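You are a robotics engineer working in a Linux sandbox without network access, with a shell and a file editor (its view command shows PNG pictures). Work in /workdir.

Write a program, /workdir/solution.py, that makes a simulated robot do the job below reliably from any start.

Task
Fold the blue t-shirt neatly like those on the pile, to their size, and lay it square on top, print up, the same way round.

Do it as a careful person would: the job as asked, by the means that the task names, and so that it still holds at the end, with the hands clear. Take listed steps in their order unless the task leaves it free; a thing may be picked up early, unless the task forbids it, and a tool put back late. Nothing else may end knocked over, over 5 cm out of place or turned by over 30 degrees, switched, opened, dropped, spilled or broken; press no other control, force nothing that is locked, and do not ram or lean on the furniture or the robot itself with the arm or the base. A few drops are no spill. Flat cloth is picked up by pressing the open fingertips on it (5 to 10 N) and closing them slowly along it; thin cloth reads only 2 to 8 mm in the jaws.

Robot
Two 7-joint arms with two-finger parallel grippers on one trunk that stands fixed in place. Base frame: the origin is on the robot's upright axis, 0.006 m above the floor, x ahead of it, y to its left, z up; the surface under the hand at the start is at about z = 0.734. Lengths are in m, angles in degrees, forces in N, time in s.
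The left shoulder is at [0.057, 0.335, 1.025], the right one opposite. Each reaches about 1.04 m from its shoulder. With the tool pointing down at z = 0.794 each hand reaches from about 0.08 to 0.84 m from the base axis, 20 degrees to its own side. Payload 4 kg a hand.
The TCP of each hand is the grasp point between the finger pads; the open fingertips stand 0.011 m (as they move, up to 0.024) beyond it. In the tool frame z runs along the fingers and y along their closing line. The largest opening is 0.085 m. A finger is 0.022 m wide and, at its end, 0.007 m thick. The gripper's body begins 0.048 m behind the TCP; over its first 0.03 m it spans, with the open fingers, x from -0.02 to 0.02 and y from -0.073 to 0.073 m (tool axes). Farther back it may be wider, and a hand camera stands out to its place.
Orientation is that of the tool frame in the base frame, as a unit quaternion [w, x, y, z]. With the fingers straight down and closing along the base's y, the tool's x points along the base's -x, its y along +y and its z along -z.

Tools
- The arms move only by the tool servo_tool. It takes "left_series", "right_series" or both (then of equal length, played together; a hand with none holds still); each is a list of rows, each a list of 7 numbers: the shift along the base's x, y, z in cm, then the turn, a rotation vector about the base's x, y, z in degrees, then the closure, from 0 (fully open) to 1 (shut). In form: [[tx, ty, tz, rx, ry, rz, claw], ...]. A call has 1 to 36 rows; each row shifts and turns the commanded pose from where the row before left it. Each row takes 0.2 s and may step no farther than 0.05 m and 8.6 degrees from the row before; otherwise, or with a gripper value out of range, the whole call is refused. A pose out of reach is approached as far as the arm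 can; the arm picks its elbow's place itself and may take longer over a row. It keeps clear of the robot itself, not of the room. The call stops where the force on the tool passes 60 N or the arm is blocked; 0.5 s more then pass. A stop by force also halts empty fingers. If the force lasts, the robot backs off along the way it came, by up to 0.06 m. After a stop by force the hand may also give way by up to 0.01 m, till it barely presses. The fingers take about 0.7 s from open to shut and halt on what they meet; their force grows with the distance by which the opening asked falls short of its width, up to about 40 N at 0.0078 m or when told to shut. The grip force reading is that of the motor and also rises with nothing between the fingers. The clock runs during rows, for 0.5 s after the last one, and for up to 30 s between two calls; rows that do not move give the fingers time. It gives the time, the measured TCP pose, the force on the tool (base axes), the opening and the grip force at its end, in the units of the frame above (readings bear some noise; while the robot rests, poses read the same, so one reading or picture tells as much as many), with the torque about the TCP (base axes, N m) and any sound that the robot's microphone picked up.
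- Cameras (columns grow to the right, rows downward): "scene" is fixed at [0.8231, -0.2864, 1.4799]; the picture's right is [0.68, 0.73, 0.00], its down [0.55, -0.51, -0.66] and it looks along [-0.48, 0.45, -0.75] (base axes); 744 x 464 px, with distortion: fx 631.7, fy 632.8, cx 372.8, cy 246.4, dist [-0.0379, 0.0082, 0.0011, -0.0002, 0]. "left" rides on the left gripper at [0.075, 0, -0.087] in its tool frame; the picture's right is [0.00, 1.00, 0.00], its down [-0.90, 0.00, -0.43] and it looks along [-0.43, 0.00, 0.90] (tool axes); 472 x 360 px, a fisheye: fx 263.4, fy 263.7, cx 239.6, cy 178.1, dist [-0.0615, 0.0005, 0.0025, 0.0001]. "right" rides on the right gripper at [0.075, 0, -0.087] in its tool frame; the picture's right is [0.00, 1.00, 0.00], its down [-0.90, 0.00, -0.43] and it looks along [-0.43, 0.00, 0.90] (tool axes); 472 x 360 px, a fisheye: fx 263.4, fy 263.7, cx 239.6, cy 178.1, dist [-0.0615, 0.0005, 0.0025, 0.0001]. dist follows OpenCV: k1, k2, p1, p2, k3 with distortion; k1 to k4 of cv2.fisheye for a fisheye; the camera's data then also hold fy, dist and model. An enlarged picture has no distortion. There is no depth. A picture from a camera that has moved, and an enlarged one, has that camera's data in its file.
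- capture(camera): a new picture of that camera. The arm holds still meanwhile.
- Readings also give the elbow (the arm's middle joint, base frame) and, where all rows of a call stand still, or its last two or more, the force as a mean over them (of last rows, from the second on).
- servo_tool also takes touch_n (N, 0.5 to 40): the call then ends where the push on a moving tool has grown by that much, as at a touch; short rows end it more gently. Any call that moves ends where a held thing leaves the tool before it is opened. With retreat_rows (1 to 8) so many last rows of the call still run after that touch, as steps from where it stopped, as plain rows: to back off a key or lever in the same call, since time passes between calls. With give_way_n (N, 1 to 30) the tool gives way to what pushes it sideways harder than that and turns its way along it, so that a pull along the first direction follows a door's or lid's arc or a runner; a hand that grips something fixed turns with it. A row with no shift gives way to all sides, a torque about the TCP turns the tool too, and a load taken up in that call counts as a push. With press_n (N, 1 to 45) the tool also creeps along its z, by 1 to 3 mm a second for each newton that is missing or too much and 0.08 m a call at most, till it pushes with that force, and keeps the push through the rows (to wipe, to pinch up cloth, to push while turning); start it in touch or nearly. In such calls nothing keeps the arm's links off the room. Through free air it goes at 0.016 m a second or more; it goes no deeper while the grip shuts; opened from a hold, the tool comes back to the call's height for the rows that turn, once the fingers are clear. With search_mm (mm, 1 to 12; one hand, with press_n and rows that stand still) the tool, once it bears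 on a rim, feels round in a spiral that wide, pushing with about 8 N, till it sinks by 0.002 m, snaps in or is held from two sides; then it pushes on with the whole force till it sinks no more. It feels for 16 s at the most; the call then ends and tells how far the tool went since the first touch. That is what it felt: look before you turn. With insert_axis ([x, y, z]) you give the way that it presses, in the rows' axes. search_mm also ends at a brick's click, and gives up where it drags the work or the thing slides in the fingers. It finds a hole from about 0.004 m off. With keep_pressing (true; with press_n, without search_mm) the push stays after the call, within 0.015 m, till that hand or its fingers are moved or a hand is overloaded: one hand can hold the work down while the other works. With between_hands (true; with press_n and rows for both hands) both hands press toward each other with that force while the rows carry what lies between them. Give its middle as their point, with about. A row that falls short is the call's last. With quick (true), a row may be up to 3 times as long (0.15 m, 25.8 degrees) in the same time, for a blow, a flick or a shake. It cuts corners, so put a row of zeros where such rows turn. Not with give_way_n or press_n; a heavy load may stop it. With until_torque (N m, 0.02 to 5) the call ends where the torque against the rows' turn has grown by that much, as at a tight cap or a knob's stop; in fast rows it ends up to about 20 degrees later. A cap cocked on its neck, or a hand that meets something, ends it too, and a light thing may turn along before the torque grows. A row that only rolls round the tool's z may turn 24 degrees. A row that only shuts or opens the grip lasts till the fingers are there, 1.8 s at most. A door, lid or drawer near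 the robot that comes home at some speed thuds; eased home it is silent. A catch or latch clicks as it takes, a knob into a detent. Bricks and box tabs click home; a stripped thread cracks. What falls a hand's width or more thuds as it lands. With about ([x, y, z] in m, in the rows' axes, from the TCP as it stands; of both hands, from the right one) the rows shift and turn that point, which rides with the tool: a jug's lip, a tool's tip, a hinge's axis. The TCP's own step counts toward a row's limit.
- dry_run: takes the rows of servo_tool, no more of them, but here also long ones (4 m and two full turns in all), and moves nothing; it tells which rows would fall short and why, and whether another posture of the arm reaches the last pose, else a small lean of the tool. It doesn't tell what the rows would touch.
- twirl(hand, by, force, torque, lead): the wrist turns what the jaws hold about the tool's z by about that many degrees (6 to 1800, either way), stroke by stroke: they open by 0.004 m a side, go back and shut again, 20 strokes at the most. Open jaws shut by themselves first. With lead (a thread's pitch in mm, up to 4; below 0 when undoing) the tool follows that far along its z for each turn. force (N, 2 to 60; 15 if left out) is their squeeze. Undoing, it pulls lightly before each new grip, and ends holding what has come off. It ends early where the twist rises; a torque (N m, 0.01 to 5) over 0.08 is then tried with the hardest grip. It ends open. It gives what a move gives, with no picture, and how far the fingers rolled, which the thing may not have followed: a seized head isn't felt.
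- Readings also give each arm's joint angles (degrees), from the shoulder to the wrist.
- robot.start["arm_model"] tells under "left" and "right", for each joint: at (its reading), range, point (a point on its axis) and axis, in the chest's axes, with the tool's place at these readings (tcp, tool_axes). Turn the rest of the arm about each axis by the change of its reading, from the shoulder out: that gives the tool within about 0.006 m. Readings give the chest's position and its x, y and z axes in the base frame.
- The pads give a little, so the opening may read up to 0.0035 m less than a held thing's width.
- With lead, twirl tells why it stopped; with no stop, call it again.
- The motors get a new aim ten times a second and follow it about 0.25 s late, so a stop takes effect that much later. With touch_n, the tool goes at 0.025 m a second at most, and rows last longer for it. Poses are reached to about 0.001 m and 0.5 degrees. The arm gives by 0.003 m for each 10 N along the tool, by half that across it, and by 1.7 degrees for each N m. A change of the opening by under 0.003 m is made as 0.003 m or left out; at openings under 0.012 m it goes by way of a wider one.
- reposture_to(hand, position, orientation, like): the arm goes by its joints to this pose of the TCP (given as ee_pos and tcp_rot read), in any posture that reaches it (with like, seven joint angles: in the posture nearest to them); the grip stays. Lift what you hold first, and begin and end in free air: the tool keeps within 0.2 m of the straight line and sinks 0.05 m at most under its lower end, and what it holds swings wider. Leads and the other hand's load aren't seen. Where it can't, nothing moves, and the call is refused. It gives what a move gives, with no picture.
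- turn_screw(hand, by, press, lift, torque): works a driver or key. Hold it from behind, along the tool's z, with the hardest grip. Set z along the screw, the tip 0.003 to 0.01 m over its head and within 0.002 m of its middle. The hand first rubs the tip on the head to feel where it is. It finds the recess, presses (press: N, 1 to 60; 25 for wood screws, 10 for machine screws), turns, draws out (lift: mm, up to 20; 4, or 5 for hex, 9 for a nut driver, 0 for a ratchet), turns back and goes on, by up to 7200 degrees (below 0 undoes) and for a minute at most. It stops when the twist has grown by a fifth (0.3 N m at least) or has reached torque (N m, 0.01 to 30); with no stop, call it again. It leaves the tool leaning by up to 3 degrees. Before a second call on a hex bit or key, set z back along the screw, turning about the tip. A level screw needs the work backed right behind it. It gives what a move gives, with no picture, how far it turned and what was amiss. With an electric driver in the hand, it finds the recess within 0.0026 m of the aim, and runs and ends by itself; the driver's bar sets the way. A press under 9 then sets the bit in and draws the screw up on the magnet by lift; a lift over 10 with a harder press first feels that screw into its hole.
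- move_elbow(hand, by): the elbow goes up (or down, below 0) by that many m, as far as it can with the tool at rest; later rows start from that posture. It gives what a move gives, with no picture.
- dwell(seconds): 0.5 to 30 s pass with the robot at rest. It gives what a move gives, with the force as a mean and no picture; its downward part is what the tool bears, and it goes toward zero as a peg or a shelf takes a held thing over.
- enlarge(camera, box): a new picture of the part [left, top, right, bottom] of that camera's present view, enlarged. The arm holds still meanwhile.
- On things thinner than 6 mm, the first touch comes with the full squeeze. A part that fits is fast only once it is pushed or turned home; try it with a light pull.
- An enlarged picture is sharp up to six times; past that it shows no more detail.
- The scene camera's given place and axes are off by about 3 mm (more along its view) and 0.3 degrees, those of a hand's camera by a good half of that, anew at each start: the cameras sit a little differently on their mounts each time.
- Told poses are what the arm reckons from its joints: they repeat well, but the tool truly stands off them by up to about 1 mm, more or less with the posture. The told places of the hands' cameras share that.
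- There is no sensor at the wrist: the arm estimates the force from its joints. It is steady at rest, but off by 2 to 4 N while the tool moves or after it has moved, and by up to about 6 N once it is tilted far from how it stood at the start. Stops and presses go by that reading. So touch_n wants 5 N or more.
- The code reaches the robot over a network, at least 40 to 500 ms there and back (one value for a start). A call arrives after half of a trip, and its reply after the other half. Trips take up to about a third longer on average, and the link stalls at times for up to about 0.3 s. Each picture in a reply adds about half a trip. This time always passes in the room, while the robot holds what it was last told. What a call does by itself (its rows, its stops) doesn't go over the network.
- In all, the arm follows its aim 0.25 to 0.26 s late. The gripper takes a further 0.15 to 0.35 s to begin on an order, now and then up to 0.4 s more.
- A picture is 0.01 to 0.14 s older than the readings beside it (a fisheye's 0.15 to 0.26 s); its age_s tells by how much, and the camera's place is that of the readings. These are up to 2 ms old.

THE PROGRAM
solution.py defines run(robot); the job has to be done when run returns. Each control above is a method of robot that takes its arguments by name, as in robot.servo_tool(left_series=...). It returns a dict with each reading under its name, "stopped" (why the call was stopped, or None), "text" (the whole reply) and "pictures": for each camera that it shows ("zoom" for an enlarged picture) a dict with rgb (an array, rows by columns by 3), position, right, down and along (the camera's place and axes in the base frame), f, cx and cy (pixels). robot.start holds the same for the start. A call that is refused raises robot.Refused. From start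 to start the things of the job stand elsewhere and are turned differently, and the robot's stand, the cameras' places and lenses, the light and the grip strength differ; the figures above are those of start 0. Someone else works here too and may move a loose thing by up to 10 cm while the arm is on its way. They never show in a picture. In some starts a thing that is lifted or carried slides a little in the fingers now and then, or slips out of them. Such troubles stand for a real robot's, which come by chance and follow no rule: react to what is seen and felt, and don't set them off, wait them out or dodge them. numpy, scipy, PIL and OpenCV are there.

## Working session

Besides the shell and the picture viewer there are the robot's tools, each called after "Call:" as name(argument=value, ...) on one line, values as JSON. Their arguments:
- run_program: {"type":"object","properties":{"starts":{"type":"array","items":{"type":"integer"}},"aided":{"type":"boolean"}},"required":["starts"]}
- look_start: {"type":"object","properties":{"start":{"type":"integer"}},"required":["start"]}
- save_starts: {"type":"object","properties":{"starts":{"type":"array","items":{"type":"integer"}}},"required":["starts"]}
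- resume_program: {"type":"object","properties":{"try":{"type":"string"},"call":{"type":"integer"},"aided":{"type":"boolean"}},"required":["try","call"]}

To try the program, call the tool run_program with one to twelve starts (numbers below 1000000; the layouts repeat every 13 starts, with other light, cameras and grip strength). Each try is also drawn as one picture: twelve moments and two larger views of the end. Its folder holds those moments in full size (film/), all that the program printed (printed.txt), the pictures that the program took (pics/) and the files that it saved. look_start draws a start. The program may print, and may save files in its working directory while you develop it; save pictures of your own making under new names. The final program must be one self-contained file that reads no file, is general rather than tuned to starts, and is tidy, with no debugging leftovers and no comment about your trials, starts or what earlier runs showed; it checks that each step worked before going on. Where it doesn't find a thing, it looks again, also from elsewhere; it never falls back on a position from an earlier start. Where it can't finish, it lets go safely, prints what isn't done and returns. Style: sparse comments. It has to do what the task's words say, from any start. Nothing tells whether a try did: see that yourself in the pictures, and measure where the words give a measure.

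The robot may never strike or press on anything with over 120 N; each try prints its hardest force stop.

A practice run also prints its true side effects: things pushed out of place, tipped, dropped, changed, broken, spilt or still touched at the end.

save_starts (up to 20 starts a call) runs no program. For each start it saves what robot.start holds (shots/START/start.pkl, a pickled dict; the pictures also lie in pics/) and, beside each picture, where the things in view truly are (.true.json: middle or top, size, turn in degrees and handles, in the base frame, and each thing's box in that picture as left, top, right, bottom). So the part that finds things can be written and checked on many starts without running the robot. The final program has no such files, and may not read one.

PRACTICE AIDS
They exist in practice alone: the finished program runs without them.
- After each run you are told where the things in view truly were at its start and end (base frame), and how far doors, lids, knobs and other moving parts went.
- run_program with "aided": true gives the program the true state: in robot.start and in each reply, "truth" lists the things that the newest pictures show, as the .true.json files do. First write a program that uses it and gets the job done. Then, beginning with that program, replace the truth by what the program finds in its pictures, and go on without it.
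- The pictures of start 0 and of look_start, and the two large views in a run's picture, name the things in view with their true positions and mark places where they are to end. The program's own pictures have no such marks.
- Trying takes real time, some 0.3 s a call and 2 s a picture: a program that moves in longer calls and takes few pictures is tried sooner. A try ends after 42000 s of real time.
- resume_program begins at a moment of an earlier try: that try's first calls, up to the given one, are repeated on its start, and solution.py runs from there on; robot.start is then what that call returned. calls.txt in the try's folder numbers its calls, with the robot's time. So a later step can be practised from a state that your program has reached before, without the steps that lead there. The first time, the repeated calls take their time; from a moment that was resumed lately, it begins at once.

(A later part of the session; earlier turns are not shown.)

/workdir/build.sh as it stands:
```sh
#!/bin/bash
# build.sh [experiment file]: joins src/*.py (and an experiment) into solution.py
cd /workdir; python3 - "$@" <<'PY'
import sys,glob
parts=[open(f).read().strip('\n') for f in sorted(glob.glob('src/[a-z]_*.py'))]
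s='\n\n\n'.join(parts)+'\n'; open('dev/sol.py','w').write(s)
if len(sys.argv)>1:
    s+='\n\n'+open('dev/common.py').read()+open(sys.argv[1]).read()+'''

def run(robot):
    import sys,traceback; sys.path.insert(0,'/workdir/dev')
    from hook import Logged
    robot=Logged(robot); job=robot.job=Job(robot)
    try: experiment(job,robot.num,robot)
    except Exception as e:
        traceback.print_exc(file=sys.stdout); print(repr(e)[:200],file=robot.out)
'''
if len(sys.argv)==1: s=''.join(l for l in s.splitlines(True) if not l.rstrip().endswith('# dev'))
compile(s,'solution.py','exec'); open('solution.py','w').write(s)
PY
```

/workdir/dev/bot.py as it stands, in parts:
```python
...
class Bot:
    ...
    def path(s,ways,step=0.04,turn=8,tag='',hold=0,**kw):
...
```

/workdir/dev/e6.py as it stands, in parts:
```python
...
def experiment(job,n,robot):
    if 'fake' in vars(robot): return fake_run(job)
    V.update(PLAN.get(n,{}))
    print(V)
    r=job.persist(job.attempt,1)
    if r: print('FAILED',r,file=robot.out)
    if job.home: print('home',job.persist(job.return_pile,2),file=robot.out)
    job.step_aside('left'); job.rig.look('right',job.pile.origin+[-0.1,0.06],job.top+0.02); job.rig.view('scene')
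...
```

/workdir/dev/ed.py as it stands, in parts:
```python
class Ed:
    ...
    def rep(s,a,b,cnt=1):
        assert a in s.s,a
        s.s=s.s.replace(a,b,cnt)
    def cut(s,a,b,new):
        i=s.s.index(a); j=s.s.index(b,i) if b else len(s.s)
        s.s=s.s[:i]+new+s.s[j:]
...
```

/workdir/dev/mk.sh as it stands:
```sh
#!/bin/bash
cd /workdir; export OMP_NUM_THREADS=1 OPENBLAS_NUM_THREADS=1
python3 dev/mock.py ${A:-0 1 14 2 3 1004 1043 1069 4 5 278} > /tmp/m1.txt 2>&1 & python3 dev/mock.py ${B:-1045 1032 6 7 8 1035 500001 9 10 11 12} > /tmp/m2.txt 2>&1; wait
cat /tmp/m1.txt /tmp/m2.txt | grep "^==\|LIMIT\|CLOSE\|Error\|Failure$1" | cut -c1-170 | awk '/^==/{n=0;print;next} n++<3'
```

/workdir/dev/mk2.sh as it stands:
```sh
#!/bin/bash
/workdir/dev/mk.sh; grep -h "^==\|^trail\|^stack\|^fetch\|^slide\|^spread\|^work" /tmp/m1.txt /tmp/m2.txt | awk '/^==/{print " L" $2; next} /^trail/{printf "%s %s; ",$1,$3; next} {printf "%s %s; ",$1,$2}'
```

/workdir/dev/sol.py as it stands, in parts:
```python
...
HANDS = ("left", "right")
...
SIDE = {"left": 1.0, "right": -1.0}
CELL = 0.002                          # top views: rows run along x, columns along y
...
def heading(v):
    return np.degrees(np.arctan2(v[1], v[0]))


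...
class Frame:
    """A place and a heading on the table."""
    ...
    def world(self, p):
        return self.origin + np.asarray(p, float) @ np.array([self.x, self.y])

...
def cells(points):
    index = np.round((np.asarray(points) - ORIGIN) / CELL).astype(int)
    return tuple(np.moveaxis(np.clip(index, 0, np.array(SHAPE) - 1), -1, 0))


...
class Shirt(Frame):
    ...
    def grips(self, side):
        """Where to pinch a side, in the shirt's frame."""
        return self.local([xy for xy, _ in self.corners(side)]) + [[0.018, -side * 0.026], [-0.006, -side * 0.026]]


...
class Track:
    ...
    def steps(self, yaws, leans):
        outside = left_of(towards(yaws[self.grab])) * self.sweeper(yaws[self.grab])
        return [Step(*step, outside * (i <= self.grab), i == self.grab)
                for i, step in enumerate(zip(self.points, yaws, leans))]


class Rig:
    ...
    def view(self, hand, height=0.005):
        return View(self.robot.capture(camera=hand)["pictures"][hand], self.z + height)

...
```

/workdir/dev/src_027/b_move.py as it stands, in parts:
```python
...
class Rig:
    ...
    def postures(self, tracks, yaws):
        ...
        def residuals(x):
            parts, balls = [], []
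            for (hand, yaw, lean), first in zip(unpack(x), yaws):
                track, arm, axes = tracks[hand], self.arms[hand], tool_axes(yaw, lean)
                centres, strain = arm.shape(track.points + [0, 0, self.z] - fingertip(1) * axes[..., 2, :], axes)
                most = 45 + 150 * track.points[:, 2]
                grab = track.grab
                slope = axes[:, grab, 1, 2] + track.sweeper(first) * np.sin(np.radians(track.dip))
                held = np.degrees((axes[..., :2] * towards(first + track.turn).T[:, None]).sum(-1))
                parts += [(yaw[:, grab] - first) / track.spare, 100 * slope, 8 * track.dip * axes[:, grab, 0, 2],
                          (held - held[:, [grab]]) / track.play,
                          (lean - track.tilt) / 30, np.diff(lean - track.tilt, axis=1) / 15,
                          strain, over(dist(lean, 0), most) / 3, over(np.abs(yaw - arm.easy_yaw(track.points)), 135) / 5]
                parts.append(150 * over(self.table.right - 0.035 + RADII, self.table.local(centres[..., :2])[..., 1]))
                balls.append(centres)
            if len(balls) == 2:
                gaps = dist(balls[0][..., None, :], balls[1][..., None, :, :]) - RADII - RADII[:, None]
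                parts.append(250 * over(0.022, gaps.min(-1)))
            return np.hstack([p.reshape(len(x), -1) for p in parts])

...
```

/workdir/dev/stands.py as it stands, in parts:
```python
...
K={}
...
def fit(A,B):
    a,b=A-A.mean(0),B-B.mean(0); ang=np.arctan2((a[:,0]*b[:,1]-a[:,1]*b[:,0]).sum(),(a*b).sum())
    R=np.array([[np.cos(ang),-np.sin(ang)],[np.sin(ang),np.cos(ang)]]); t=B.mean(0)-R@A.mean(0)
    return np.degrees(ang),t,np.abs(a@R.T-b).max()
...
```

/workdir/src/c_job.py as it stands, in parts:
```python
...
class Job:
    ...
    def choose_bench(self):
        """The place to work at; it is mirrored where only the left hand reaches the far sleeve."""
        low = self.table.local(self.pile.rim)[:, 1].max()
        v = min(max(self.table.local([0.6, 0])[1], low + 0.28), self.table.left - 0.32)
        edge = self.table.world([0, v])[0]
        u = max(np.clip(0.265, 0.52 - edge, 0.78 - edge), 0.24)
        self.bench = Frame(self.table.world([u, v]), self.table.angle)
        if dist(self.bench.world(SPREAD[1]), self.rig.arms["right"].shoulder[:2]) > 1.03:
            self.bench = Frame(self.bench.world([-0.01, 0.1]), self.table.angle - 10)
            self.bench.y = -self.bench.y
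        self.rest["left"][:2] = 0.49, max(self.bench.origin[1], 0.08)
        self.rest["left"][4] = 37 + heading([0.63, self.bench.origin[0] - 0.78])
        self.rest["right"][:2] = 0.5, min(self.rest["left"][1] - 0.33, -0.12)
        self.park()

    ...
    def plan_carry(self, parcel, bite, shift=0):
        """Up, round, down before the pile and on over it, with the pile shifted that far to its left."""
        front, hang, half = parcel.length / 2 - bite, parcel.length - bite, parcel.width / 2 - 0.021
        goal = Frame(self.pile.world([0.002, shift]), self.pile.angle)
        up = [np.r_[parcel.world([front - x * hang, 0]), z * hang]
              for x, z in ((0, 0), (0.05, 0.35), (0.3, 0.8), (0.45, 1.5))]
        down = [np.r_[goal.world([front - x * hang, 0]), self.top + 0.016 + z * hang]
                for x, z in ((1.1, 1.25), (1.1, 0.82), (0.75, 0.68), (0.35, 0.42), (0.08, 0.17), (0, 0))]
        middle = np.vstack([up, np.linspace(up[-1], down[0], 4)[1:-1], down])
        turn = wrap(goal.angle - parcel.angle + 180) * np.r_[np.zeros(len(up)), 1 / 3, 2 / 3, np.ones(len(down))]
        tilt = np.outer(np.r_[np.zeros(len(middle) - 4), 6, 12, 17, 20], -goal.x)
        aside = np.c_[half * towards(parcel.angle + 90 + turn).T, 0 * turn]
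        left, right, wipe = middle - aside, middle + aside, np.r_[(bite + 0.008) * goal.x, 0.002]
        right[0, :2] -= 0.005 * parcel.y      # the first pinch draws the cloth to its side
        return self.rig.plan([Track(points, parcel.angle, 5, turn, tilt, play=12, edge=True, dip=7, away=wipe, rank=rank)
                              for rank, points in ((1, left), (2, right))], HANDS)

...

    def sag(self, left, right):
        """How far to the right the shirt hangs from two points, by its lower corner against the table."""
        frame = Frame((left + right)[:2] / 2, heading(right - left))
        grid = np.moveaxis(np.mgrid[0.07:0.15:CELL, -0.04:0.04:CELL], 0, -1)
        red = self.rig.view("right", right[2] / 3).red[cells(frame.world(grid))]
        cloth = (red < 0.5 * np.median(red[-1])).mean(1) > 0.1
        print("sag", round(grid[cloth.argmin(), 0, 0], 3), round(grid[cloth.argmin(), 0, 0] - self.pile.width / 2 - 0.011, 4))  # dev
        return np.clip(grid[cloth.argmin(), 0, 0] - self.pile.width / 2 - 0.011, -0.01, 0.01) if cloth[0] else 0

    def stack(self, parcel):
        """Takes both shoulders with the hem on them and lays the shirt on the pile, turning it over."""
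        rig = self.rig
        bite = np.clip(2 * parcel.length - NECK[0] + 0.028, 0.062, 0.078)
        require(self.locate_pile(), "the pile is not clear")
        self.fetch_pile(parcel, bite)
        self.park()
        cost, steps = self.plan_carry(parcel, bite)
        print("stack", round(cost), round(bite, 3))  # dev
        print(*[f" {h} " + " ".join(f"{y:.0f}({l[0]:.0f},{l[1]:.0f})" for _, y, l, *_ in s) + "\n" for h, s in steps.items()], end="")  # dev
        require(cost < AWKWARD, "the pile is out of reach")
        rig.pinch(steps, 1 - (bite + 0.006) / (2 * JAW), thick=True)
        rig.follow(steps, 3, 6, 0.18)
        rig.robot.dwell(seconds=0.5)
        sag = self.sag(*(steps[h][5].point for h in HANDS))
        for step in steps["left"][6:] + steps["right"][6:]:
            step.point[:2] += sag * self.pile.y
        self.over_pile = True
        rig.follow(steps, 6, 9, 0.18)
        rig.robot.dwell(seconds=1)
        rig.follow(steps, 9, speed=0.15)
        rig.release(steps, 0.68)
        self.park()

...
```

```bash
cd /workdir && sed -i 's/self.bench.world(\[-0.01, 0.1\])/self.bench.world([-0.02, 0.015])/' src/c_job.py && ./build.sh dev/e6.py; A="1045" B="1069" dev/mk2.sh; cut -c1-260 /tmp/m1.txt; grep -A3 '^stack' /tmp/m2.txt | cut -c1-260
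```

```text
  LIMIT fake_run/fold_in_half/fold/pinch/seize/close_on left 2 [ 21.  77.   3.  -1.   4.  97. -37.] [0.77 0.08 0.88]
  CLOSE fake_run/fold_in_half/fold/pinch/seize/close_on 3 -0.003 (1, 4)
  LIMIT fake_run/fold_in_half/fold/pinch/seize/close_on left 0 [ 22.  95.   5. -20.   3. 104. -37.] [0.75 0.09 0.76]
== 1045 [0.68 0.27] 254 wall -0.37 fake_run/stack/follow2 -0.37 -0.047 14
  LIMIT fake_run/spread_by_side/spread/release right 5 [12. 98. -7. -1.  7. 17. 81.] [ 1.05 -0.12  0.8 ]
  LIMIT fake_run/spread_by_side/spread/release/part right 0 [ 13. 103. -17. -18.   6.  27.  93.] [ 1.05 -0.13  0.83]
  LIMIT fake_run/spread_by_side/spread/park/travel right 0 [ 15. 107. -19. -47.   2.  53.  92.] [ 1.   -0.16  0.93]
== 1069 [0.84 0.03] 261 wall -0.39 fake_run/take_back/trail/park/travel8 -0.67 0.02 10
spread 41; spread 135; work 7; work 23; work 99; stack 128; trail 28;  L1045
spread 50; spread 280; work 13; work 39; work 224; stack 253; trail 48;  L1069
pile [ 0.04   0.862 -0.103 47.531  0.228  0.189  0.914]
pile [ 0.039  0.863 -0.103 47.576  0.229  0.189  0.912]
spread 41 ['left', 'right'] [ True  True]
pinch 0 l off 2.0 lean -3 w 5.0 g 30 r off 2.0 lean 4 w 5.0 g 30
spread 135 ['right', 'left'] [ True  True]
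pinch 0 r off 2.0 lean 0 w 5.0 g 30 l off 2.0 lean -1 w 5.0 g 30
side True
berth [-0.016  0.072  9.975]
work 7
pinch 0 r off 2.0 lean 0 w 5.0 g 30 l off 2.0 lean -0 w 5.0 g 30
crease [-0.    -0.001 -0.047  0.094  0.094  0.001]
work 23
pinch 0 r off 2.0 lean 43 w 5.0 g 30 l off 2.0 lean -0 w 5.0 g 30
strip [0.069 0.433 0.186 0.966]
work 99
pinch 0 r off 2.0 lean 0 w 5.0 g 30
  LIMIT fake_run/fold_in_half/fold/pinch/seize/close_on left 2 [ 21.  77.   3.  -1.   4.  97. -37.] [0.77 0.08 0.88]
  CLOSE fake_run/fold_in_half/fold/pinch/seize/close_on 3 -0.003 (1, 4)
  LIMIT fake_run/fold_in_half/fold/pinch/seize/close_on left 0 [ 22.  95.   5. -20.   3. 104. -37.] [0.75 0.09 0.76]
  CLOSE fake_run/fold_in_half/fold/pinch/seize/close_on 0 -0.004 (3, 4)
  LIMIT fake_run/fold_in_half/fold/pinch/seize/close_on left 0 [ 22.  94.   5. -18.   3. 103. -37.] [0.69 0.11 0.75]
  CLOSE fake_run/fold_in_half/fold/pinch/seize/close_on 0 -0.0 (3, 4)
pinch 0 l off -0.2 lean 5 w 5.0 g 30
  LIMIT fake_run/fold_in_half/fold/follow left 0 [ 21.  88.   5.  -4.   3.  95. -36.] [0.76 0.1  0.77]
  CLOSE fake_run/fold_in_half/fold/follow 12 0.012 (8, 4)
  LIMIT fake_run/fold_in_half/fold/release left 0 [  -6.  124.  -10. -101.  -14.  151.  -16.] [0.57 0.36 0.78]
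  CLOSE fake_run/fold_in_half/fold/release 0 -0.001 (8, 4)
  LIMIT fake_run/fold_in_half/fold/release/part left 0 [ -10.  118.  -10. -103.  -15.  157.  -15.] [0.55 0.39 0.83]
  CLOSE fake_run/fold_in_half/fold/release/part 0 0.006 (8, 4)
  LIMIT fake_run/fold_in_half/fold/park/travel left 0 [-10. 102.  -9. -96. -14. 163. -16.] [0.56 0.4  0.95]
  LIMIT fake_run/fold_in_half/parcel_at/step_aside/travel left 0 [  6.  59.   6. -73. -13. 165. -17.] [0.49 0.27 1.27]
  LIMIT fake_run/fold_in_half/parcel_at/look/travel left 0 [  6.  64.   5. -79. -14. 169. -17.] [0.49 0.27 1.23]
parcel [-0. -0.] -0.2 [0.232 0.186 0.985]
  LIMIT fake_run/stack/locate_pile/parcel_at/step_aside/travel left 0 [ -1.  83.  -2. -96. -19. 177. -13.] [0.49 0.33 1.08]
  LIMIT fake_run/stack/locate_pile/parcel_at/look/travel left 0 [-33.  62.  -7. -48. -27. 146.   6.] [0.55 0.55 1.25]
pile [ 0.039  0.863 -0.103 47.576  0.224  0.185  0.9  ]
  LIMIT fake_run/stack/park/travel left 0 [-28.  63.  -7. -57. -26. 152.   0.] [0.54 0.5  1.25]
stack 128 0.062
 left 204(1,-6) 204(2,-7) 204(-6,-9) 204(-4,-8) 204(-1,-7) 204(2,-7) 237(8,-7) 269(18,-3) 281(34,-4) 281(34,3) 285(32,2) 289(30,1) 292(30,0) 292(31,1) 296(36,3) 295(40,3)
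  right 224(-3,18) 215(-4,19) 226(7,-2) 226(7,0) 226(7,4) 226(8,7) 260(9,7) 293(14,10) 322(21,17) 322(16,20) 325(22,22) 323(28,24) 322(34,25) 322(36,26) 317(49,26) 317(51,32)
  LIMIT fake_run/stack/pinch/travel left 0 [  4.  64.   5. -78. -17. 168. -22.] [0.49 0.28 1.24]
  LIMIT fake_run/stack/pinch/seize/close_on left 0 [-11. 116.  -2. -95. -14. 159. -24.] [0.54 0.4  0.83]
  LIMIT fake_run/stack/pinch/seize/close_on left 0 [-12. 124.  -1. -98. -14. 153. -23.] [0.54 0.4  0.76]
  LIMIT fake_run/stack/pinch/seize/close_on left 0 [-12. 124.  -1. -98. -14. 153. -23.] [0.54 0.4  0.76]
pinch 0 l off 2.0 lean -1 w 5.0 g 30
  LIMIT fake_run/stack/pinch left 0 [ -8. 123.  -2. -96. -13. 152. -26.] [0.56 0.37 0.77]
  CLOSE fake_run/stack/pinch/seize/close_on 2 0.006 (7, 4)
  CLOSE fake_run/stack/pinch/seize/close_on 0 -0.036 (8, 4)
  CLOSE fake_run/stack/pinch/seize/close_on 0 -0.035 (8, 4)
pinch 0 r off 2.0 lean 3 w 5.0 g 30
  LIMIT fake_run/stack/follow left 0 [ -8. 117.  -2. -86. -13. 155. -26.] [0.56 0.37 0.8 ]
  CLOSE fake_run/stack/follow 0 -0.023 (8, 4)
sag 0.07 -0.0335
  LIMIT fake_run/stack/follow left 0 [  2.  89.  -4. -68.  -7. 155. -38.] [0.61 0.29 1.02]
  CLOSE fake_run/stack/follow 0 0.005 (8, 4)
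  LIMIT fake_run/stack/follow left 0 [  46.   84.   -6.  -31.   29.   99. -135.] [ 0.71 -0.15  1.  ]
  LIMIT fake_run/stack/release left 0 [  32.   97.  -11.  -29.   26.   84. -136.] [ 0.83 -0.01  0.83]
  LIMIT fake_run/stack/release/part left 0 [  28.   98.  -10.  -36.   27.   84. -134.] [0.87 0.04 0.87]
  LIMIT fake_run/stack/park/travel left 0 [  28.   95.   -7.  -53.   26.  100. -118.] [0.83 0.08 0.98]
  LIMIT fake_run/inspect/parcel_at/step_aside/travel left 0 [ -1.  60.   2. -73. -15. 164. -14.] [0.5  0.32 1.27]
  LIMIT fake_run/inspect/parcel_at/look/travel left 0 [-33.  62.  -9. -48. -23. 146.   8.] [0.55 0.55 1.25]
laid [  0.004   0.    -20.     -0.05   -0.05 ]
  LIMIT fake_run/inspect/park/travel left 0 [-27.  63.  -8. -57. -22. 152.   2.] [0.54 0.5  1.25]
  LIMIT fake_run/put_down left 0 [  5.  59.   6. -73. -14. 165. -18.] [0.49 0.27 1.27]
  LIMIT fake_run/put_down/part left 0 [  1.  59.   4. -74. -15. 166. -15.] [0.49 0.3  1.27]
  LIMIT fake_run/put_down/park/travel left 0 [  2.  59.   5. -74. -15. 166. -16.] [0.49 0.3  1.27]
  LIMIT fake_run/take_back/step_aside/travel left 0 [ -1.  60.   2. -73. -16. 164. -14.] [0.5  0.32 1.27]
felt 0.021516867783126208
  LIMIT fake_run/take_back/plan_trail/step_aside/travel left 0 [-33.  62.  -9. -48. -24. 146.   7.] [0.55 0.55 1.25]
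trail right 28
  LIMIT fake_run/take_back/pinch/travel left 0 [-33.  62.  -9. -48. -24. 146.   7.] [0.55 0.55 1.25]
pinch 0 r off 2.0 lean 30 w 5.0 g 30
  LIMIT fake_run/take_back/trail/park/travel left 0 [-30.  63.  -8. -52. -24. 149.   4.] [0.54 0.53 1.25]
== 1045 [0.68 0.27] 254 wall -0.37 fake_run/stack/follow2 -0.37 -0.047 14
stack 253 0.063
 left 157(12,2) 157(8,4) 157(17,-10) 159(13,-9) 159(11,-7) 159(13,-7) 136(19,-7) 112(29,-14) 83(43,-24) 84(42,-21) 83(45,-22) 80(49,-23) 77(52,-27) 78(49,-30) 72(55,-34) 63(69,-32)
  right 164(15,16) 164(15,14) 166(5,7) 165(7,18) 164(10,25) 162(17,29) 144(13,17) 124(12,8) 103(12,3) 103(14,2) 103(13,0) 103(16,0) 102(22,1) 102(23,2) 101(35,3) 100(40,5)
pinch 0 l off 2.0 lean 5 w 5.0 g 30
```

```bash
cd /workdir && for v in 0.04 0.07 0.055; do sed -i -E "s/self.bench.world\(\[-0.02, [0-9.]+\]\)/self.bench.world([-0.02, $v])/" src/c_job.py && ./build.sh dev/e6.py; python3 dev/mock.py 1045 > /tmp/m1.txt; echo $v; grep -v '^pile\|^pinch' /tmp/m1.txt | cut -c1-130 | grep '^spread\|^work\|^stack\|LIMIT\|CLOSE' | head -12; done
```

```text
0.04
spread 42 ['left', 'right'] [ True  True]
spread 137 ['right', 'left'] [ True  True]
work 7
work 23
work 55
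  LIMIT fake_run/fold_in_half/fold/pinch/seize/close_on left 2 [ 20.  75.   3.   4.   2.  97. -44.] [0.76 0.11 0.88]
  CLOSE fake_run/fold_in_half/fold/pinch/seize/close_on 4 0.005 (3, 4)
  LIMIT fake_run/fold_in_half/fold/pinch/seize/close_on left 0 [ 20.  91.   5. -11.   1. 102. -44.] [0.75 0.11 0.77]
  CLOSE fake_run/fold_in_half/fold/pinch/seize/close_on 0 0.006 (3, 4)
  LIMIT fake_run/fold_in_half/fold/pinch/seize/close_on left 0 [ 20.  90.   5.  -8.   1. 100. -45.] [0.72 0.11 0.76]
  CLOSE fake_run/fold_in_half/fold/pinch/seize/close_on 0 0.008 (3, 4)
stack 140 0.062
0.07
spread 42 ['left', 'right'] [ True  True]
spread 143 ['right', 'left'] [ True  True]
work 7
work 24
work 19
  LIMIT fake_run/fold_in_half/fold/pinch/seize/close_on left 3 [ 18.  79.   3.   3.   1. 100. -51.] [0.75 0.13 0.84]
  LIMIT fake_run/fold_in_half/fold/pinch/seize/close_on left 0 [ 18.  92.   5. -13.   0. 105. -51.] [0.72 0.14 0.76]
stack 162 0.062
  LIMIT fake_run/stack/pinch/seize/close_on right 4 [ 67.  86.   7.  -7.   0.  98. -16.] [0.38 0.33 0.8 ]
  LIMIT fake_run/stack/pinch/seize/close_on right 0 [ 67.  87.   7.  -2.   0.  92. -17.] [0.39 0.35 0.76]
  LIMIT fake_run/stack/pinch/seize/close_on right 0 [ 67.  89.   7.  -5.   0.  94. -17.] [0.39 0.35 0.76]
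  LIMIT fake_run/stack/follow right 0 [ 62.  95.   7. -27.  -1. 107. -13.] [0.41 0.32 0.8 ]
0.055
spread 42 ['left', 'right'] [ True  True]
spread 140 ['right', 'left'] [ True  True]
work 7
work 24
work 34
  LIMIT fake_run/fold_in_half/fold/pinch/seize/close_on left 3 [ 19.  79.   3.   3.   2.  98. -47.] [0.75 0.12 0.84]
  CLOSE fake_run/fold_in_half/fold/pinch/seize/close_on 5 0.012 (3, 4)
  LIMIT fake_run/fold_in_half/fold/pinch/seize/close_on left 0 [ 19.  88.   5.  -5.   1.  99. -47.] [0.75 0.12 0.77]
  LIMIT fake_run/fold_in_half/fold/pinch/seize/close_on left 0 [ 19.  95.   6. -20.   0. 107. -47.] [0.69 0.13 0.76]
  CLOSE fake_run/fold_in_half/fold/pinch/seize/close_on 0 0.007 (3, 4)
stack 149 0.062
  LIMIT fake_run/stack/pinch/seize/close_on right 4 [ 66.  83.  12.   1.  -5.  94. -16.] [0.39 0.33 0.8 ]
```

```bash
cd /workdir && cmpf(){ cat /tmp/m1.txt /tmp/m2.txt | awk '/^==/{print " L" $2; next} /^pinch/{printf "%s",$7; if($16!="") printf "/%s",$16; printf " "; next} /^(work|stack|spread)/{printf "| %s:",$2}'; }; ./build.sh dev/e6.py; dev/mk.sh >/dev/null; cmpf > /tmp/before.txt
PYTHONPATH=dev python3 - <<'E'
from ed import Ed
with Ed('b_move.py') as e:
    e.rep('''                          (held - held[:, [grab]]) / track.play,
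''','''                          0.5 * track.dip * strain[:, grab], (held - held[:, [grab]]) / track.play,
''')
E
./build.sh dev/e6.py; dev/mk.sh | grep -A1 'LIMIT\|CLOSE' | cut -c1-130; cmpf > /tmp/after.txt; diff /tmp/before.txt /tmp/after.txt
```

```text
  LIMIT fake_run/spread_by_side/spread/release right 5 [12. 98. -7. -1.  7. 17. 81.] [ 1.05 -0.12  0.8 ]
  LIMIT fake_run/spread_by_side/spread/release/part right 0 [ 13. 103. -17. -18.   6.  27.  93.] [ 1.05 -0.13  0.83]
  LIMIT fake_run/spread_by_side/spread/park/travel right 0 [ 15. 107. -19. -47.   2.  53.  92.] [ 1.   -0.16  0.93]
== 1069 [0.84 0.03] 261 wall -0.39 fake_run/take_back/trail/park/travel8 -0.67 0.018 10
1c1
< | 24:-2/3 | 84:-1/10 | 4:-0/3 | 10:-7/24 | 72:17 0 | 27:0 -1 9  L0
---
> | 24:-2/3 | 84:-1/10 | 4:-0/3 | 10:-7/24 | 77:18 0 | 27:0 -1 9  L0
5,9c5,9
< | 17:-2/-0 | 64:-1/8 | 2:-0/1 | 3:-0/4 | 28:10 0 | 19:1 -0 -1  L3
< | 33:-5/-4 | 137:-2/-1 | 2:0/-1 | 3:-2/1 | 6:1 -0 | 23:1 -0 -1  L1004
< | 22:-5/-1 | 109:-3/6 | 2:-0/2 | 4:-1/10 | 43:13 0 | 13:1 -1 12  L1043
< | 50:0/12 | 280:1/6 | 13:1/5 | 39:35/45 | 224:22 7 | 253:5 3 17  L1069
< | 17:-3/-0 | 78:-2/9 | 2:-0/1 | 4:-2/6 | 38:12 0 | 23:0 -0 10  L4
---
> | 17:-2/-0 | 64:-1/8 | 2:-0/1 | 3:-0/4 | 30:11 0 | 19:1 -0 -1  L3
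> | 33:-5/-4 | 137:-2/-1 | 2:0/-1 | 3:-2/1 | 8:1 -0 | 23:1 -0 -1  L1004
> | 22:-5/-1 | 109:-3/6 | 2:-0/2 | 4:-1/10 | 47:14 0 | 13:1 -1 12  L1043
> | 50:0/12 | 280:1/6 | 13:1/5 | 39:35/45 | 276:24 11 | 277:7 5 17  L1069
> | 17:-3/-0 | 78:-2/9 | 2:-0/1 | 4:-2/6 | 49:13 0 | 23:0 -0 10  L4
11,12c11,12
< | 27:0/0 | 60:-0/3 | 3:0/2 | 8:1/18 | 21:4 0 | 35:1 -0 -1  L278
< | 42:-3/2 | 140:2/-3 | 7:1/-2 | 24:43/-1 | 34:0 3 | 149:-1 4 30  L1045
---
> | 27:0/0 | 60:-0/3 | 3:0/2 | 8:1/18 | 24:5 0 | 35:1 -0 -1  L278
> | 42:-3/2 | 140:2/-3 | 7:1/-2 | 24:43/-1 | 51:0 5 | 171:-1 7 30  L1045
15,16c15,16
< | 26:-0/2 | 64:-0/8 | 5:0/1 | 12:-0/31 | 69:16 0 | 26:1 -0 9  L7
< | 22:-0/-0 | 68:-1/4 | 2:-0/1 | 4:-5/11 | 8:2 -0 | 43:1 -0 3  L8
---
> | 26:-0/2 | 64:-0/8 | 5:0/1 | 12:-0/31 | 76:17 0 | 26:1 -0 9  L7
> | 22:-0/-0 | 68:-1/4 | 2:-0/1 | 4:-5/11 | 10:2 -0 | 43:1 -0 3  L8
18,19c18,19
< | 27:-6/-0 | 126:-6/7 | 3:-2/3 | 6:-3/18 | 54:14 0 | 14:1 -0 11  L500001
< | 28:3/0 | 105:-1/8 | 3:-0/2 | 8:-7/20 | 24:9 -0 | 19:1 -0 0  L9
---
> | 27:-6/-0 | 126:-6/7 | 3:-2/3 | 6:-3/18 | 57:15 0 | 14:1 -0 11  L500001
> | 28:3/0 | 105:-1/8 | 3:-0/2 | 8:-7/20 | 22:10 -0 | 19:1 -0 0  L9
```

```bash
cd /workdir && PYTHONPATH=dev python3 - <<'E'
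from ed import Ed
with Ed('c_job.py') as e:
    e.cut('    def sag(self','    def stack(self','''    def sag(self, grips):
        """How far to its right the held shirt hangs, by the lower corner that the far hand sees against the table."""
        near, far = sorted(HANDS, key=lambda h: grips[h][0])
        frame = Frame((grips[near] + grips[far])[:2] / 2, heading(grips[far] - grips[near]))
        grid = np.moveaxis(np.mgrid[0.07:0.15:CELL, -0.04:0.04:CELL], 0, -1)
        red = self.rig.view(far, grips[far][2] / 3).red[cells(frame.world(grid))]
        cloth = (red < 0.5 * np.median(red[-1])).mean(1) > 0.1
        beyond = grid[cloth.argmin(), 0, 0] - self.pile.width / 2 - 0.011
        print("sag", far, round(grid[cloth.argmin(), 0, 0], 3), round(beyond, 4))  # dev
        return -SIDE[far] * np.clip(beyond, -0.01, 0.01) if cloth[0] else 0

''')
    e.rep('self.sag(*(steps[h][5].point for h in HANDS))','self.sag({h: steps[h][5].point for h in HANDS})')
    e.rep('self.pile.world([0.002, shift])','self.pile.world([0.001, shift + 0.002])')
E
sed -i 's/job.persist(job.attempt,1)/job.persist(job.attempt,2)/' dev/e6.py; ./build.sh dev/e6.py; A="1045 10" B="0 5" dev/mk2.sh; grep -h '^sag' /tmp/m1.txt /tmp/m2.txt; python3 - <<'E'
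import sys; sys.path.insert(0,'dev')
from stands import *
print([s for s in sorted(K) if s%13==5 and abs(fit(K[s],K[5])[0])>20])
E
```

```text
== 1045 [0.66 0.3 ] 254 wall -0.39 fake_run/stack/follow2 -0.37 0.016 12
== 10 [0.63 0.  ] 302 wall -0.53 fake_run/stack/fetch_pile/slide_pile/travel5 -0.89 0.02 10
== 0 [0.63 0.23] 257 wall -0.37 fake_run/survey/locate_pile/parcel_at/step_aside/travel0 -0.53 0.018 9
== 5 [0.58 0.  ] 257 wall -0.4 fake_run/stack/release/part2 -0.62 0.019 8
spread 42; spread 140; work 7; work 24; work 51; stack 169; trail 29;  L1045
spread 23; spread 86; work 2; work 2; work 5; slide 2; stack 69; trail 16; slide 0;  L10
spread 24; spread 84; work 4; work 10; work 77; stack 17; trail 36;  L0
spread 24; spread 101; work 1; work 3; work 7; stack 28; trail 22;  L5
sag left 0.126 0.0225
sag right 0.07 -0.0335
sag right 0.07 -0.0335
sag right 0.098 -0.0055
[356, 1045, 1058, 1136, 2618, 2631, 2722]
```

Call:
run_program(starts=[356,1045,1058,1136,2618,1069,2605,2683,2603,2608], aided=true)

```text
start 356: the program ran to its end; ended at 0 s after 0 calls; force stops 0; side effects: none; picture: runs/031_start356/film.png
truly, at the start (base frame, m): blue t-shirt middle [0.641, 0.275, 0.774], its own corners (two of the hem, then the upper outer ends) [[0.659, 0.28, 0.749], [0.598, 0.306, 0.749], [0.558, 0.321, 0.753], [0.738, 0.256, 0.749]], the middle of its top edge [0.571, 0.366, 0.75], 24% lying open
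truly, at the end (base frame, m): blue t-shirt middle [0.641, 0.275, 0.774], its own corners (two of the hem, then the upper outer ends) [[0.659, 0.28, 0.749], [0.598, 0.306, 0.749], [0.558, 0.321, 0.753], [0.738, 0.256, 0.749]], the middle of its top edge [0.571, 0.366, 0.75], 24% lying open
NameError("name 'V' is not defined")

start 1045: the program ran to its end; ended at 0 s after 0 calls; force stops 0; side effects: none; picture: runs/031_start1045/film.png
truly, at the start (base frame, m): blue t-shirt middle [0.641, 0.275, 0.771], its own corners (two of the hem, then the upper outer ends) [[0.659, 0.28, 0.747], [0.598, 0.305, 0.747], [0.558, 0.321, 0.751], [0.738, 0.256, 0.746]], the middle of its top edge [0.572, 0.366, 0.747], 24% lying open
truly, at the end (base frame, m): blue t-shirt middle [0.641, 0.275, 0.771], its own corners (two of the hem, then the upper outer ends) [[0.659, 0.28, 0.747], [0.598, 0.305, 0.747], [0.558, 0.321, 0.751], [0.738, 0.256, 0.746]], the middle of its top edge [0.572, 0.366, 0.747], 24% lying open
NameError("name 'V' is not defined")

start 1058: the program ran to its end; ended at 0 s after 0 calls; force stops 0; side effects: none; picture: runs/031_start1058/film.png
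truly, at the start (base frame, m): blue t-shirt middle [0.641, 0.275, 0.773], its own corners (two of the hem, then the upper outer ends) [[0.659, 0.28, 0.749], [0.598, 0.305, 0.749], [0.558, 0.321, 0.753], [0.738, 0.256, 0.748]], the middle of its top edge [0.572, 0.366, 0.749], 24% lying open
truly, at the end (base frame, m): blue t-shirt middle [0.641, 0.275, 0.773], its own corners (two of the hem, then the upper outer ends) [[0.659, 0.28, 0.749], [0.598, 0.305, 0.749], [0.558, 0.321, 0.753], [0.738, 0.256, 0.748]], the middle of its top edge [0.572, 0.366, 0.749], 24% lying open
NameError("name 'V' is not defined")

start 1136: the program ran to its end; ended at 0 s after 0 calls; force stops 0; side effects: none; picture: runs/031_start1136/film.png
truly, at the start (base frame, m): blue t-shirt middle [0.641, 0.275, 0.771], its own corners (two of the hem, then the upper outer ends) [[0.659, 0.28, 0.747], [0.598, 0.306, 0.747], [0.558, 0.321, 0.751], [0.738, 0.256, 0.746]], the middle of its top edge [0.571, 0.366, 0.747], 24% lying open
truly, at the end (base frame, m): blue t-shirt middle [0.641, 0.275, 0.771], its own corners (two of the hem, then the upper outer ends) [[0.659, 0.28, 0.747], [0.598, 0.306, 0.747], [0.558, 0.321, 0.751], [0.738, 0.256, 0.746]], the middle of its top edge [0.571, 0.366, 0.747], 24% lying open
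NameError("name 'V' is not defined")

start 2618: the program ran to its end; ended at 0 s after 0 calls; force stops 0; side effects: none; picture: runs/031_start2618/film.png
truly, at the start (base frame, m): blue t-shirt middle [0.641, 0.275, 0.775], its own corners (two of the hem, then the upper outer ends) [[0.659, 0.28, 0.751], [0.598, 0.305, 0.751], [0.558, 0.321, 0.755], [0.738, 0.256, 0.75]], the middle of its top edge [0.572, 0.366, 0.751], 24% lying open
truly, at the end (base frame, m): blue t-shirt middle [0.641, 0.275, 0.775], its own corners (two of the hem, then the upper outer ends) [[0.659, 0.28, 0.751], [0.598, 0.305, 0.751], [0.558, 0.321, 0.755], [0.738, 0.256, 0.75]], the middle of its top edge [0.572, 0.366, 0.751], 24% lying open
NameError("name 'V' is not defined")

start 1069: the program ran to its end; ended at 0 s after 0 calls; force stops 0; side effects: none; picture: runs/031_start1069/film.png
truly, at the start (base frame, m): blue t-shirt middle [0.879, -0.066, 0.768], its own corners (two of the hem, then the upper outer ends) [[0.896, -0.074, 0.744], [0.866, -0.014, 0.744], [0.847, 0.023, 0.748], [0.94, -0.144, 0.743]], the middle of its top edge [0.886, 0.049, 0.744], 24% lying open; folded blue t-shirt middle [0.805, -0.374, 0.774], turned -69.0 degrees; folded blue t-shirt middle [0.812, -0.37, 0.752], turned -71.0 degrees
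truly, at the end (base frame, m): blue t-shirt middle [0.879, -0.066, 0.768], its own corners (two of the hem, then the upper outer ends) [[0.896, -0.074, 0.744], [0.866, -0.014, 0.744], [0.847, 0.023, 0.748], [0.94, -0.144, 0.743]], the middle of its top edge [0.886, 0.049, 0.744], 24% lying open; folded blue t-shirt middle [0.805, -0.374, 0.774], turned -69.0 degrees; folded blue t-shirt middle [0.812, -0.37, 0.752], turned -71.0 degrees
NameError("name 'V' is not defined")

start 2605: the program ran to its end; ended at 0 s after 0 calls; force stops 0; side effects: none; picture: runs/031_start2605/film.png
truly, at the start (base frame, m): blue t-shirt middle [0.68, 0.039, 0.756], its own corners (two of the hem, then the upper outer ends) [[0.697, 0.03, 0.732], [0.671, 0.092, 0.732], [0.654, 0.13, 0.736], [0.735, -0.043, 0.731]], the middle of its top edge [0.695, 0.153, 0.732], 24% lying open; folded blue t-shirt middle [0.573, -0.387, 0.762], turned -87.0 degrees; folded blue t-shirt middle [0.585, -0.377, 0.74], turned -90.0 degrees
truly, at the end (base frame, m): blue t-shirt middle [0.68, 0.039, 0.756], its own corners (two of the hem, then the upper outer ends) [[0.697, 0.03, 0.732], [0.671, 0.092, 0.732], [0.654, 0.13, 0.736], [0.735, -0.043, 0.731]], the middle of its top edge [0.695, 0.153, 0.732], 24% lying open; folded blue t-shirt middle [0.573, -0.387, 0.762], turned -87.0 degrees; folded blue t-shirt middle [0.585, -0.377, 0.74], turned -90.0 degrees
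NameError("name 'V' is not defined")

start 2683: the program ran to its end; ended at 0 s after 0 calls; force stops 0; side effects: none; picture: runs/031_start2683/film.png
truly, at the start (base frame, m): blue t-shirt middle [0.504, -0.194, 0.764], its own corners (two of the hem, then the upper outer ends) [[0.521, -0.203, 0.739], [0.495, -0.141, 0.739], [0.478, -0.102, 0.743], [0.559, -0.275, 0.739]], the middle of its top edge [0.519, -0.08, 0.739], 24% lying open; folded blue t-shirt middle [0.397, -0.62, 0.769], turned -87.0 degrees; folded blue t-shirt middle [0.409, -0.61, 0.748], turned -90.0 degrees
truly, at the end (base frame, m): blue t-shirt middle [0.504, -0.194, 0.764], its own corners (two of the hem, then the upper outer ends) [[0.521, -0.203, 0.739], [0.495, -0.141, 0.739], [0.478, -0.102, 0.743], [0.559, -0.275, 0.739]], the middle of its top edge [0.519, -0.08, 0.739], 24% lying open; folded blue t-shirt middle [0.397, -0.62, 0.769], turned -87.0 degrees; folded blue t-shirt middle [0.409, -0.61, 0.748], turned -90.0 degrees
NameError("name 'V' is not defined")

start 2603: the program ran to its end; ended at 0 s after 0 calls; force stops 0; side effects: none; picture: runs/031_start2603/film.png
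truly, at the start (base frame, m): blue t-shirt middle [0.525, -0.075, 0.775], its own corners (two of the hem, then the upper outer ends) [[0.543, -0.083, 0.75], [0.513, -0.023, 0.751], [0.493, 0.015, 0.755], [0.586, -0.153, 0.75]], the middle of its top edge [0.533, 0.04, 0.751], 24% lying open; folded blue t-shirt middle [0.452, -0.383, 0.78], turned -69.0 degrees; folded blue t-shirt middle [0.458, -0.379, 0.759], turned -71.0 degrees
truly, at the end (base frame, m): blue t-shirt middle [0.525, -0.075, 0.775], its own corners (two of the hem, then the upper outer ends) [[0.543, -0.083, 0.75], [0.513, -0.023, 0.751], [0.493, 0.015, 0.755], [0.586, -0.153, 0.75]], the middle of its top edge [0.533, 0.04, 0.751], 24% lying open; folded blue t-shirt middle [0.452, -0.383, 0.78], turned -69.0 degrees; folded blue t-shirt middle [0.458, -0.379, 0.759], turned -71.0 degrees
NameError("name 'V' is not defined")

start 2608: the program ran to its end; ended at 0 s after 0 calls; force stops 0; side effects: none; picture: runs/031_start2608/film.png
truly, at the start (base frame, m): blue t-shirt middle [0.622, 0.11, 0.775], its own corners (two of the hem, then the upper outer ends) [[0.638, 0.1, 0.751], [0.616, 0.164, 0.751], [0.602, 0.203, 0.755], [0.672, 0.025, 0.751]], the middle of its top edge [0.645, 0.223, 0.751], 24% lying open; folded blue t-shirt middle [0.616, -0.235, 0.781], turned -80.0 degrees; folded blue t-shirt middle [0.626, -0.223, 0.76], turned -82.0 degrees
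truly, at the end (base frame, m): blue t-shirt middle [0.622, 0.11, 0.775], its own corners (two of the hem, then the upper outer ends) [[0.638, 0.1, 0.751], [0.616, 0.164, 0.751], [0.602, 0.203, 0.755], [0.672, 0.025, 0.751]], the middle of its top edge [0.645, 0.223, 0.751], 24% lying open; folded blue t-shirt middle [0.616, -0.235, 0.781], turned -80.0 degrees; folded blue t-shirt middle [0.626, -0.223, 0.76], turned -82.0 degrees
NameError("name 'V' is not defined")
```

```bash
cd /workdir && sed -i '/V.update/d; /print(V)/d; /^PLAN/d' dev/e6.py && ./build.sh dev/e6.py && grep -n '\bV\b' solution.py dev/hook.py dev/common.py; tail -16 solution.py
```

```text
    job.stack(job.fold_in_half(job.fold_sides(shirt))); job.inspect(); job.put_down(); job.top-=0.02; job.take_back(); job.home and job.return_pile()
def experiment(job,n,robot):
    if 'fake' in vars(robot): return fake_run(job)
    r=job.persist(job.attempt,2)
    if r: print('FAILED',r,file=robot.out)
    if job.home: print('home',job.persist(job.return_pile,2),file=robot.out)
    job.step_aside('left'); job.rig.look('right',job.pile.origin+[-0.1,0.06],job.top+0.02); job.rig.view('scene')


def run(robot):
    import sys,traceback; sys.path.insert(0,'/workdir/dev')
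    from hook import Logged
    robot=Logged(robot); job=robot.job=Job(robot)
    try: experiment(job,robot.num,robot)
    except Exception as e:
        traceback.print_exc(file=sys.stdout); print(repr(e)[:200],file=robot.out)
```

Call:
run_program(starts=[356,1045,1058,1136,2618,1069,2605,2683], aided=true)

```text
start 356: the program ran to its end; ended at 798 s after 328 calls; force stops 0; side effects: none; picture: runs/032_start356/film.png
truly, at the start (base frame, m): blue t-shirt middle [0.641, 0.275, 0.774], its own corners (two of the hem, then the upper outer ends) [[0.659, 0.28, 0.749], [0.598, 0.306, 0.749], [0.558, 0.321, 0.753], [0.738, 0.256, 0.749]], the middle of its top edge [0.571, 0.366, 0.75], 24% lying open
truly, at the end (base frame, m): blue t-shirt middle [0.854, -0.099, 0.812], its own corners (two of the hem, then the upper outer ends) [[0.883, 0.027, 0.803], [0.748, -0.074, 0.805], [0.848, -0.063, 0.824], [0.884, -0.145, 0.791]], the middle of its top edge [0.92, -0.008, 0.792], 24% lying open; folded blue t-shirt middle [0.868, -0.101, 0.779], turned -42.0 degrees; folded blue t-shirt middle [0.87, -0.086, 0.758], turned -45.0 degrees
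FAILED the print does not show smoothly on top

start 1045: the program ran to its end; ended at 1000 s after 370 calls; force stops 0; side effects: none; picture: runs/032_start1045/film.png
truly, at the start (base frame, m): blue t-shirt middle [0.641, 0.275, 0.771], its own corners (two of the hem, then the upper outer ends) [[0.659, 0.28, 0.747], [0.598, 0.305, 0.747], [0.558, 0.321, 0.751], [0.738, 0.256, 0.746]], the middle of its top edge [0.572, 0.366, 0.747], 24% lying open
truly, at the end (base frame, m): blue t-shirt middle [0.819, -0.112, 0.795], its own corners (two of the hem, then the upper outer ends) [[0.701, -0.023, 0.772], [0.699, -0.076, 0.747], [0.857, -0.086, 0.793], [0.83, -0.162, 0.812]], the middle of its top edge [0.932, -0.025, 0.794], 30% lying open; folded blue t-shirt middle [0.868, -0.102, 0.777], turned -42.0 degrees; folded blue t-shirt middle [0.87, -0.086, 0.756], turned -45.0 degrees
FAILED the print does not show smoothly on top

start 1058: the program ran to its end; ended at 886 s after 350 calls; force stops 0; side effects: none; picture: runs/032_start1058/film.png
truly, at the start (base frame, m): blue t-shirt middle [0.641, 0.275, 0.773], its own corners (two of the hem, then the upper outer ends) [[0.659, 0.28, 0.749], [0.598, 0.305, 0.749], [0.558, 0.321, 0.753], [0.738, 0.256, 0.748]], the middle of its top edge [0.572, 0.366, 0.749], 24% lying open
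truly, at the end (base frame, m): blue t-shirt middle [0.873, -0.113, 0.805], its own corners (two of the hem, then the upper outer ends) [[0.749, -0.169, 0.772], [0.943, -0.073, 0.791], [0.851, -0.058, 0.794], [0.937, -0.11, 0.805]], the middle of its top edge [0.941, 0.006, 0.78], 28% lying open; folded blue t-shirt middle [0.868, -0.102, 0.779], turned -42.0 degrees; folded blue t-shirt middle [0.87, -0.086, 0.757], turned -45.0 degrees
FAILED the print does not show smoothly on top

start 1136: the program ran to its end; ended at 798 s after 321 calls; force stops 0; side effects: none; picture: runs/032_start1136/film.png
truly, at the start (base frame, m): blue t-shirt middle [0.641, 0.275, 0.771], its own corners (two of the hem, then the upper outer ends) [[0.659, 0.28, 0.747], [0.598, 0.306, 0.747], [0.558, 0.321, 0.751], [0.738, 0.256, 0.746]], the middle of its top edge [0.571, 0.366, 0.747], 24% lying open
truly, at the end (base frame, m): blue t-shirt middle [0.827, -0.154, 0.763], its own corners (two of the hem, then the upper outer ends) [[0.739, -0.149, 0.603], [0.818, -0.286, 0.627], [0.832, -0.109, 0.792], [0.893, -0.118, 0.788]], the middle of its top edge [0.928, -0.023, 0.804], 38% lying open; folded blue t-shirt middle [0.868, -0.102, 0.777], turned -42.0 degrees; folded blue t-shirt middle [0.869, -0.086, 0.755], turned -45.0 degrees
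FAILED the print does not show smoothly on top

start 2618: the program ran to its end; ended at 850 s after 330 calls; force stops 0; side effects: none; picture: runs/032_start2618/film.png
truly, at the start (base frame, m): blue t-shirt middle [0.641, 0.275, 0.775], its own corners (two of the hem, then the upper outer ends) [[0.659, 0.28, 0.751], [0.598, 0.305, 0.751], [0.558, 0.321, 0.755], [0.738, 0.256, 0.75]], the middle of its top edge [0.572, 0.366, 0.751], 24% lying open
truly, at the end (base frame, m): blue t-shirt middle [0.555, 0.284, 0.765], its own corners (two of the hem, then the upper outer ends) [[0.647, 0.325, 0.773], [0.5, 0.282, 0.789], [0.593, 0.333, 0.759], [0.483, 0.307, 0.761]], the middle of its top edge [0.512, 0.403, 0.751], 27% lying open; folded blue t-shirt middle [0.868, -0.102, 0.781], turned -42.0 degrees; folded blue t-shirt middle [0.87, -0.086, 0.759], turned -45.0 degrees
FAILED the shirt is not folded to the pile's size

start 1069: the program ran to its end; ended at 943 s after 332 calls; force stops 0; side effects: none; picture: runs/032_start1069/film.png
truly, at the start (base frame, m): blue t-shirt middle [0.879, -0.066, 0.768], its own corners (two of the hem, then the upper outer ends) [[0.896, -0.074, 0.744], [0.866, -0.014, 0.744], [0.847, 0.023, 0.748], [0.94, -0.144, 0.743]], the middle of its top edge [0.886, 0.049, 0.744], 24% lying open; folded blue t-shirt middle [0.805, -0.374, 0.774], turned -69.0 degrees; folded blue t-shirt middle [0.812, -0.37, 0.752], turned -71.0 degrees
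truly, at the end (base frame, m): blue t-shirt middle [0.731, 0.018, 0.751], its own corners (two of the hem, then the upper outer ends) [[0.727, 0.248, 0.757], [0.811, 0.217, 0.76], [0.688, -0.094, 0.772], [0.78, -0.094, 0.754]], the middle of its top edge [0.713, -0.179, 0.747], 49% lying open; folded blue t-shirt middle [0.805, -0.374, 0.774], turned -69.0 degrees; folded blue t-shirt middle [0.812, -0.37, 0.752], turned -71.0 degrees
FAILED the sides are not folded to the pile's width

start 2605: the program ran to its end; ended at 399 s after 151 calls; force stops 0; side effects: none; picture: runs/032_start2605/film.png
truly, at the start (base frame, m): blue t-shirt middle [0.68, 0.039, 0.756], its own corners (two of the hem, then the upper outer ends) [[0.697, 0.03, 0.732], [0.671, 0.092, 0.732], [0.654, 0.13, 0.736], [0.735, -0.043, 0.731]], the middle of its top edge [0.695, 0.153, 0.732], 24% lying open; folded blue t-shirt middle [0.573, -0.387, 0.762], turned -87.0 degrees; folded blue t-shirt middle [0.585, -0.377, 0.74], turned -90.0 degrees
truly, at the end (base frame, m): blue t-shirt middle [0.561, -0.391, 0.784], its own corners (two of the hem, then the upper outer ends) [[0.65, -0.359, 0.78], [0.654, -0.414, 0.779], [0.595, -0.338, 0.782], [0.58, -0.437, 0.785]], the middle of its top edge [0.666, -0.4, 0.777], 26% lying open; folded blue t-shirt middle [0.573, -0.387, 0.762], turned -87.0 degrees; folded blue t-shirt middle [0.585, -0.377, 0.74], turned -90.0 degrees

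start 2683: the program ran to its end; ended at 367 s after 152 calls; force stops 0; side effects: none; picture: runs/032_start2683/film.png
truly, at the start (base frame, m): blue t-shirt middle [0.504, -0.194, 0.764], its own corners (two of the hem, then the upper outer ends) [[0.521, -0.203, 0.739], [0.495, -0.141, 0.739], [0.478, -0.102, 0.743], [0.559, -0.275, 0.739]], the middle of its top edge [0.519, -0.08, 0.739], 24% lying open; folded blue t-shirt middle [0.397, -0.62, 0.769], turned -87.0 degrees; folded blue t-shirt middle [0.409, -0.61, 0.748], turned -90.0 degrees
truly, at the end (base frame, m): blue t-shirt middle [0.385, -0.62, 0.796], its own corners (two of the hem, then the upper outer ends) [[0.391, -0.563, 0.786], [0.449, -0.638, 0.783], [0.42, -0.558, 0.78], [0.431, -0.651, 0.795]], the middle of its top edge [0.509, -0.62, 0.791], 27% lying open; folded blue t-shirt middle [0.397, -0.62, 0.769], turned -87.0 degrees; folded blue t-shirt middle [0.409, -0.61, 0.748], turned -90.0 degrees
```

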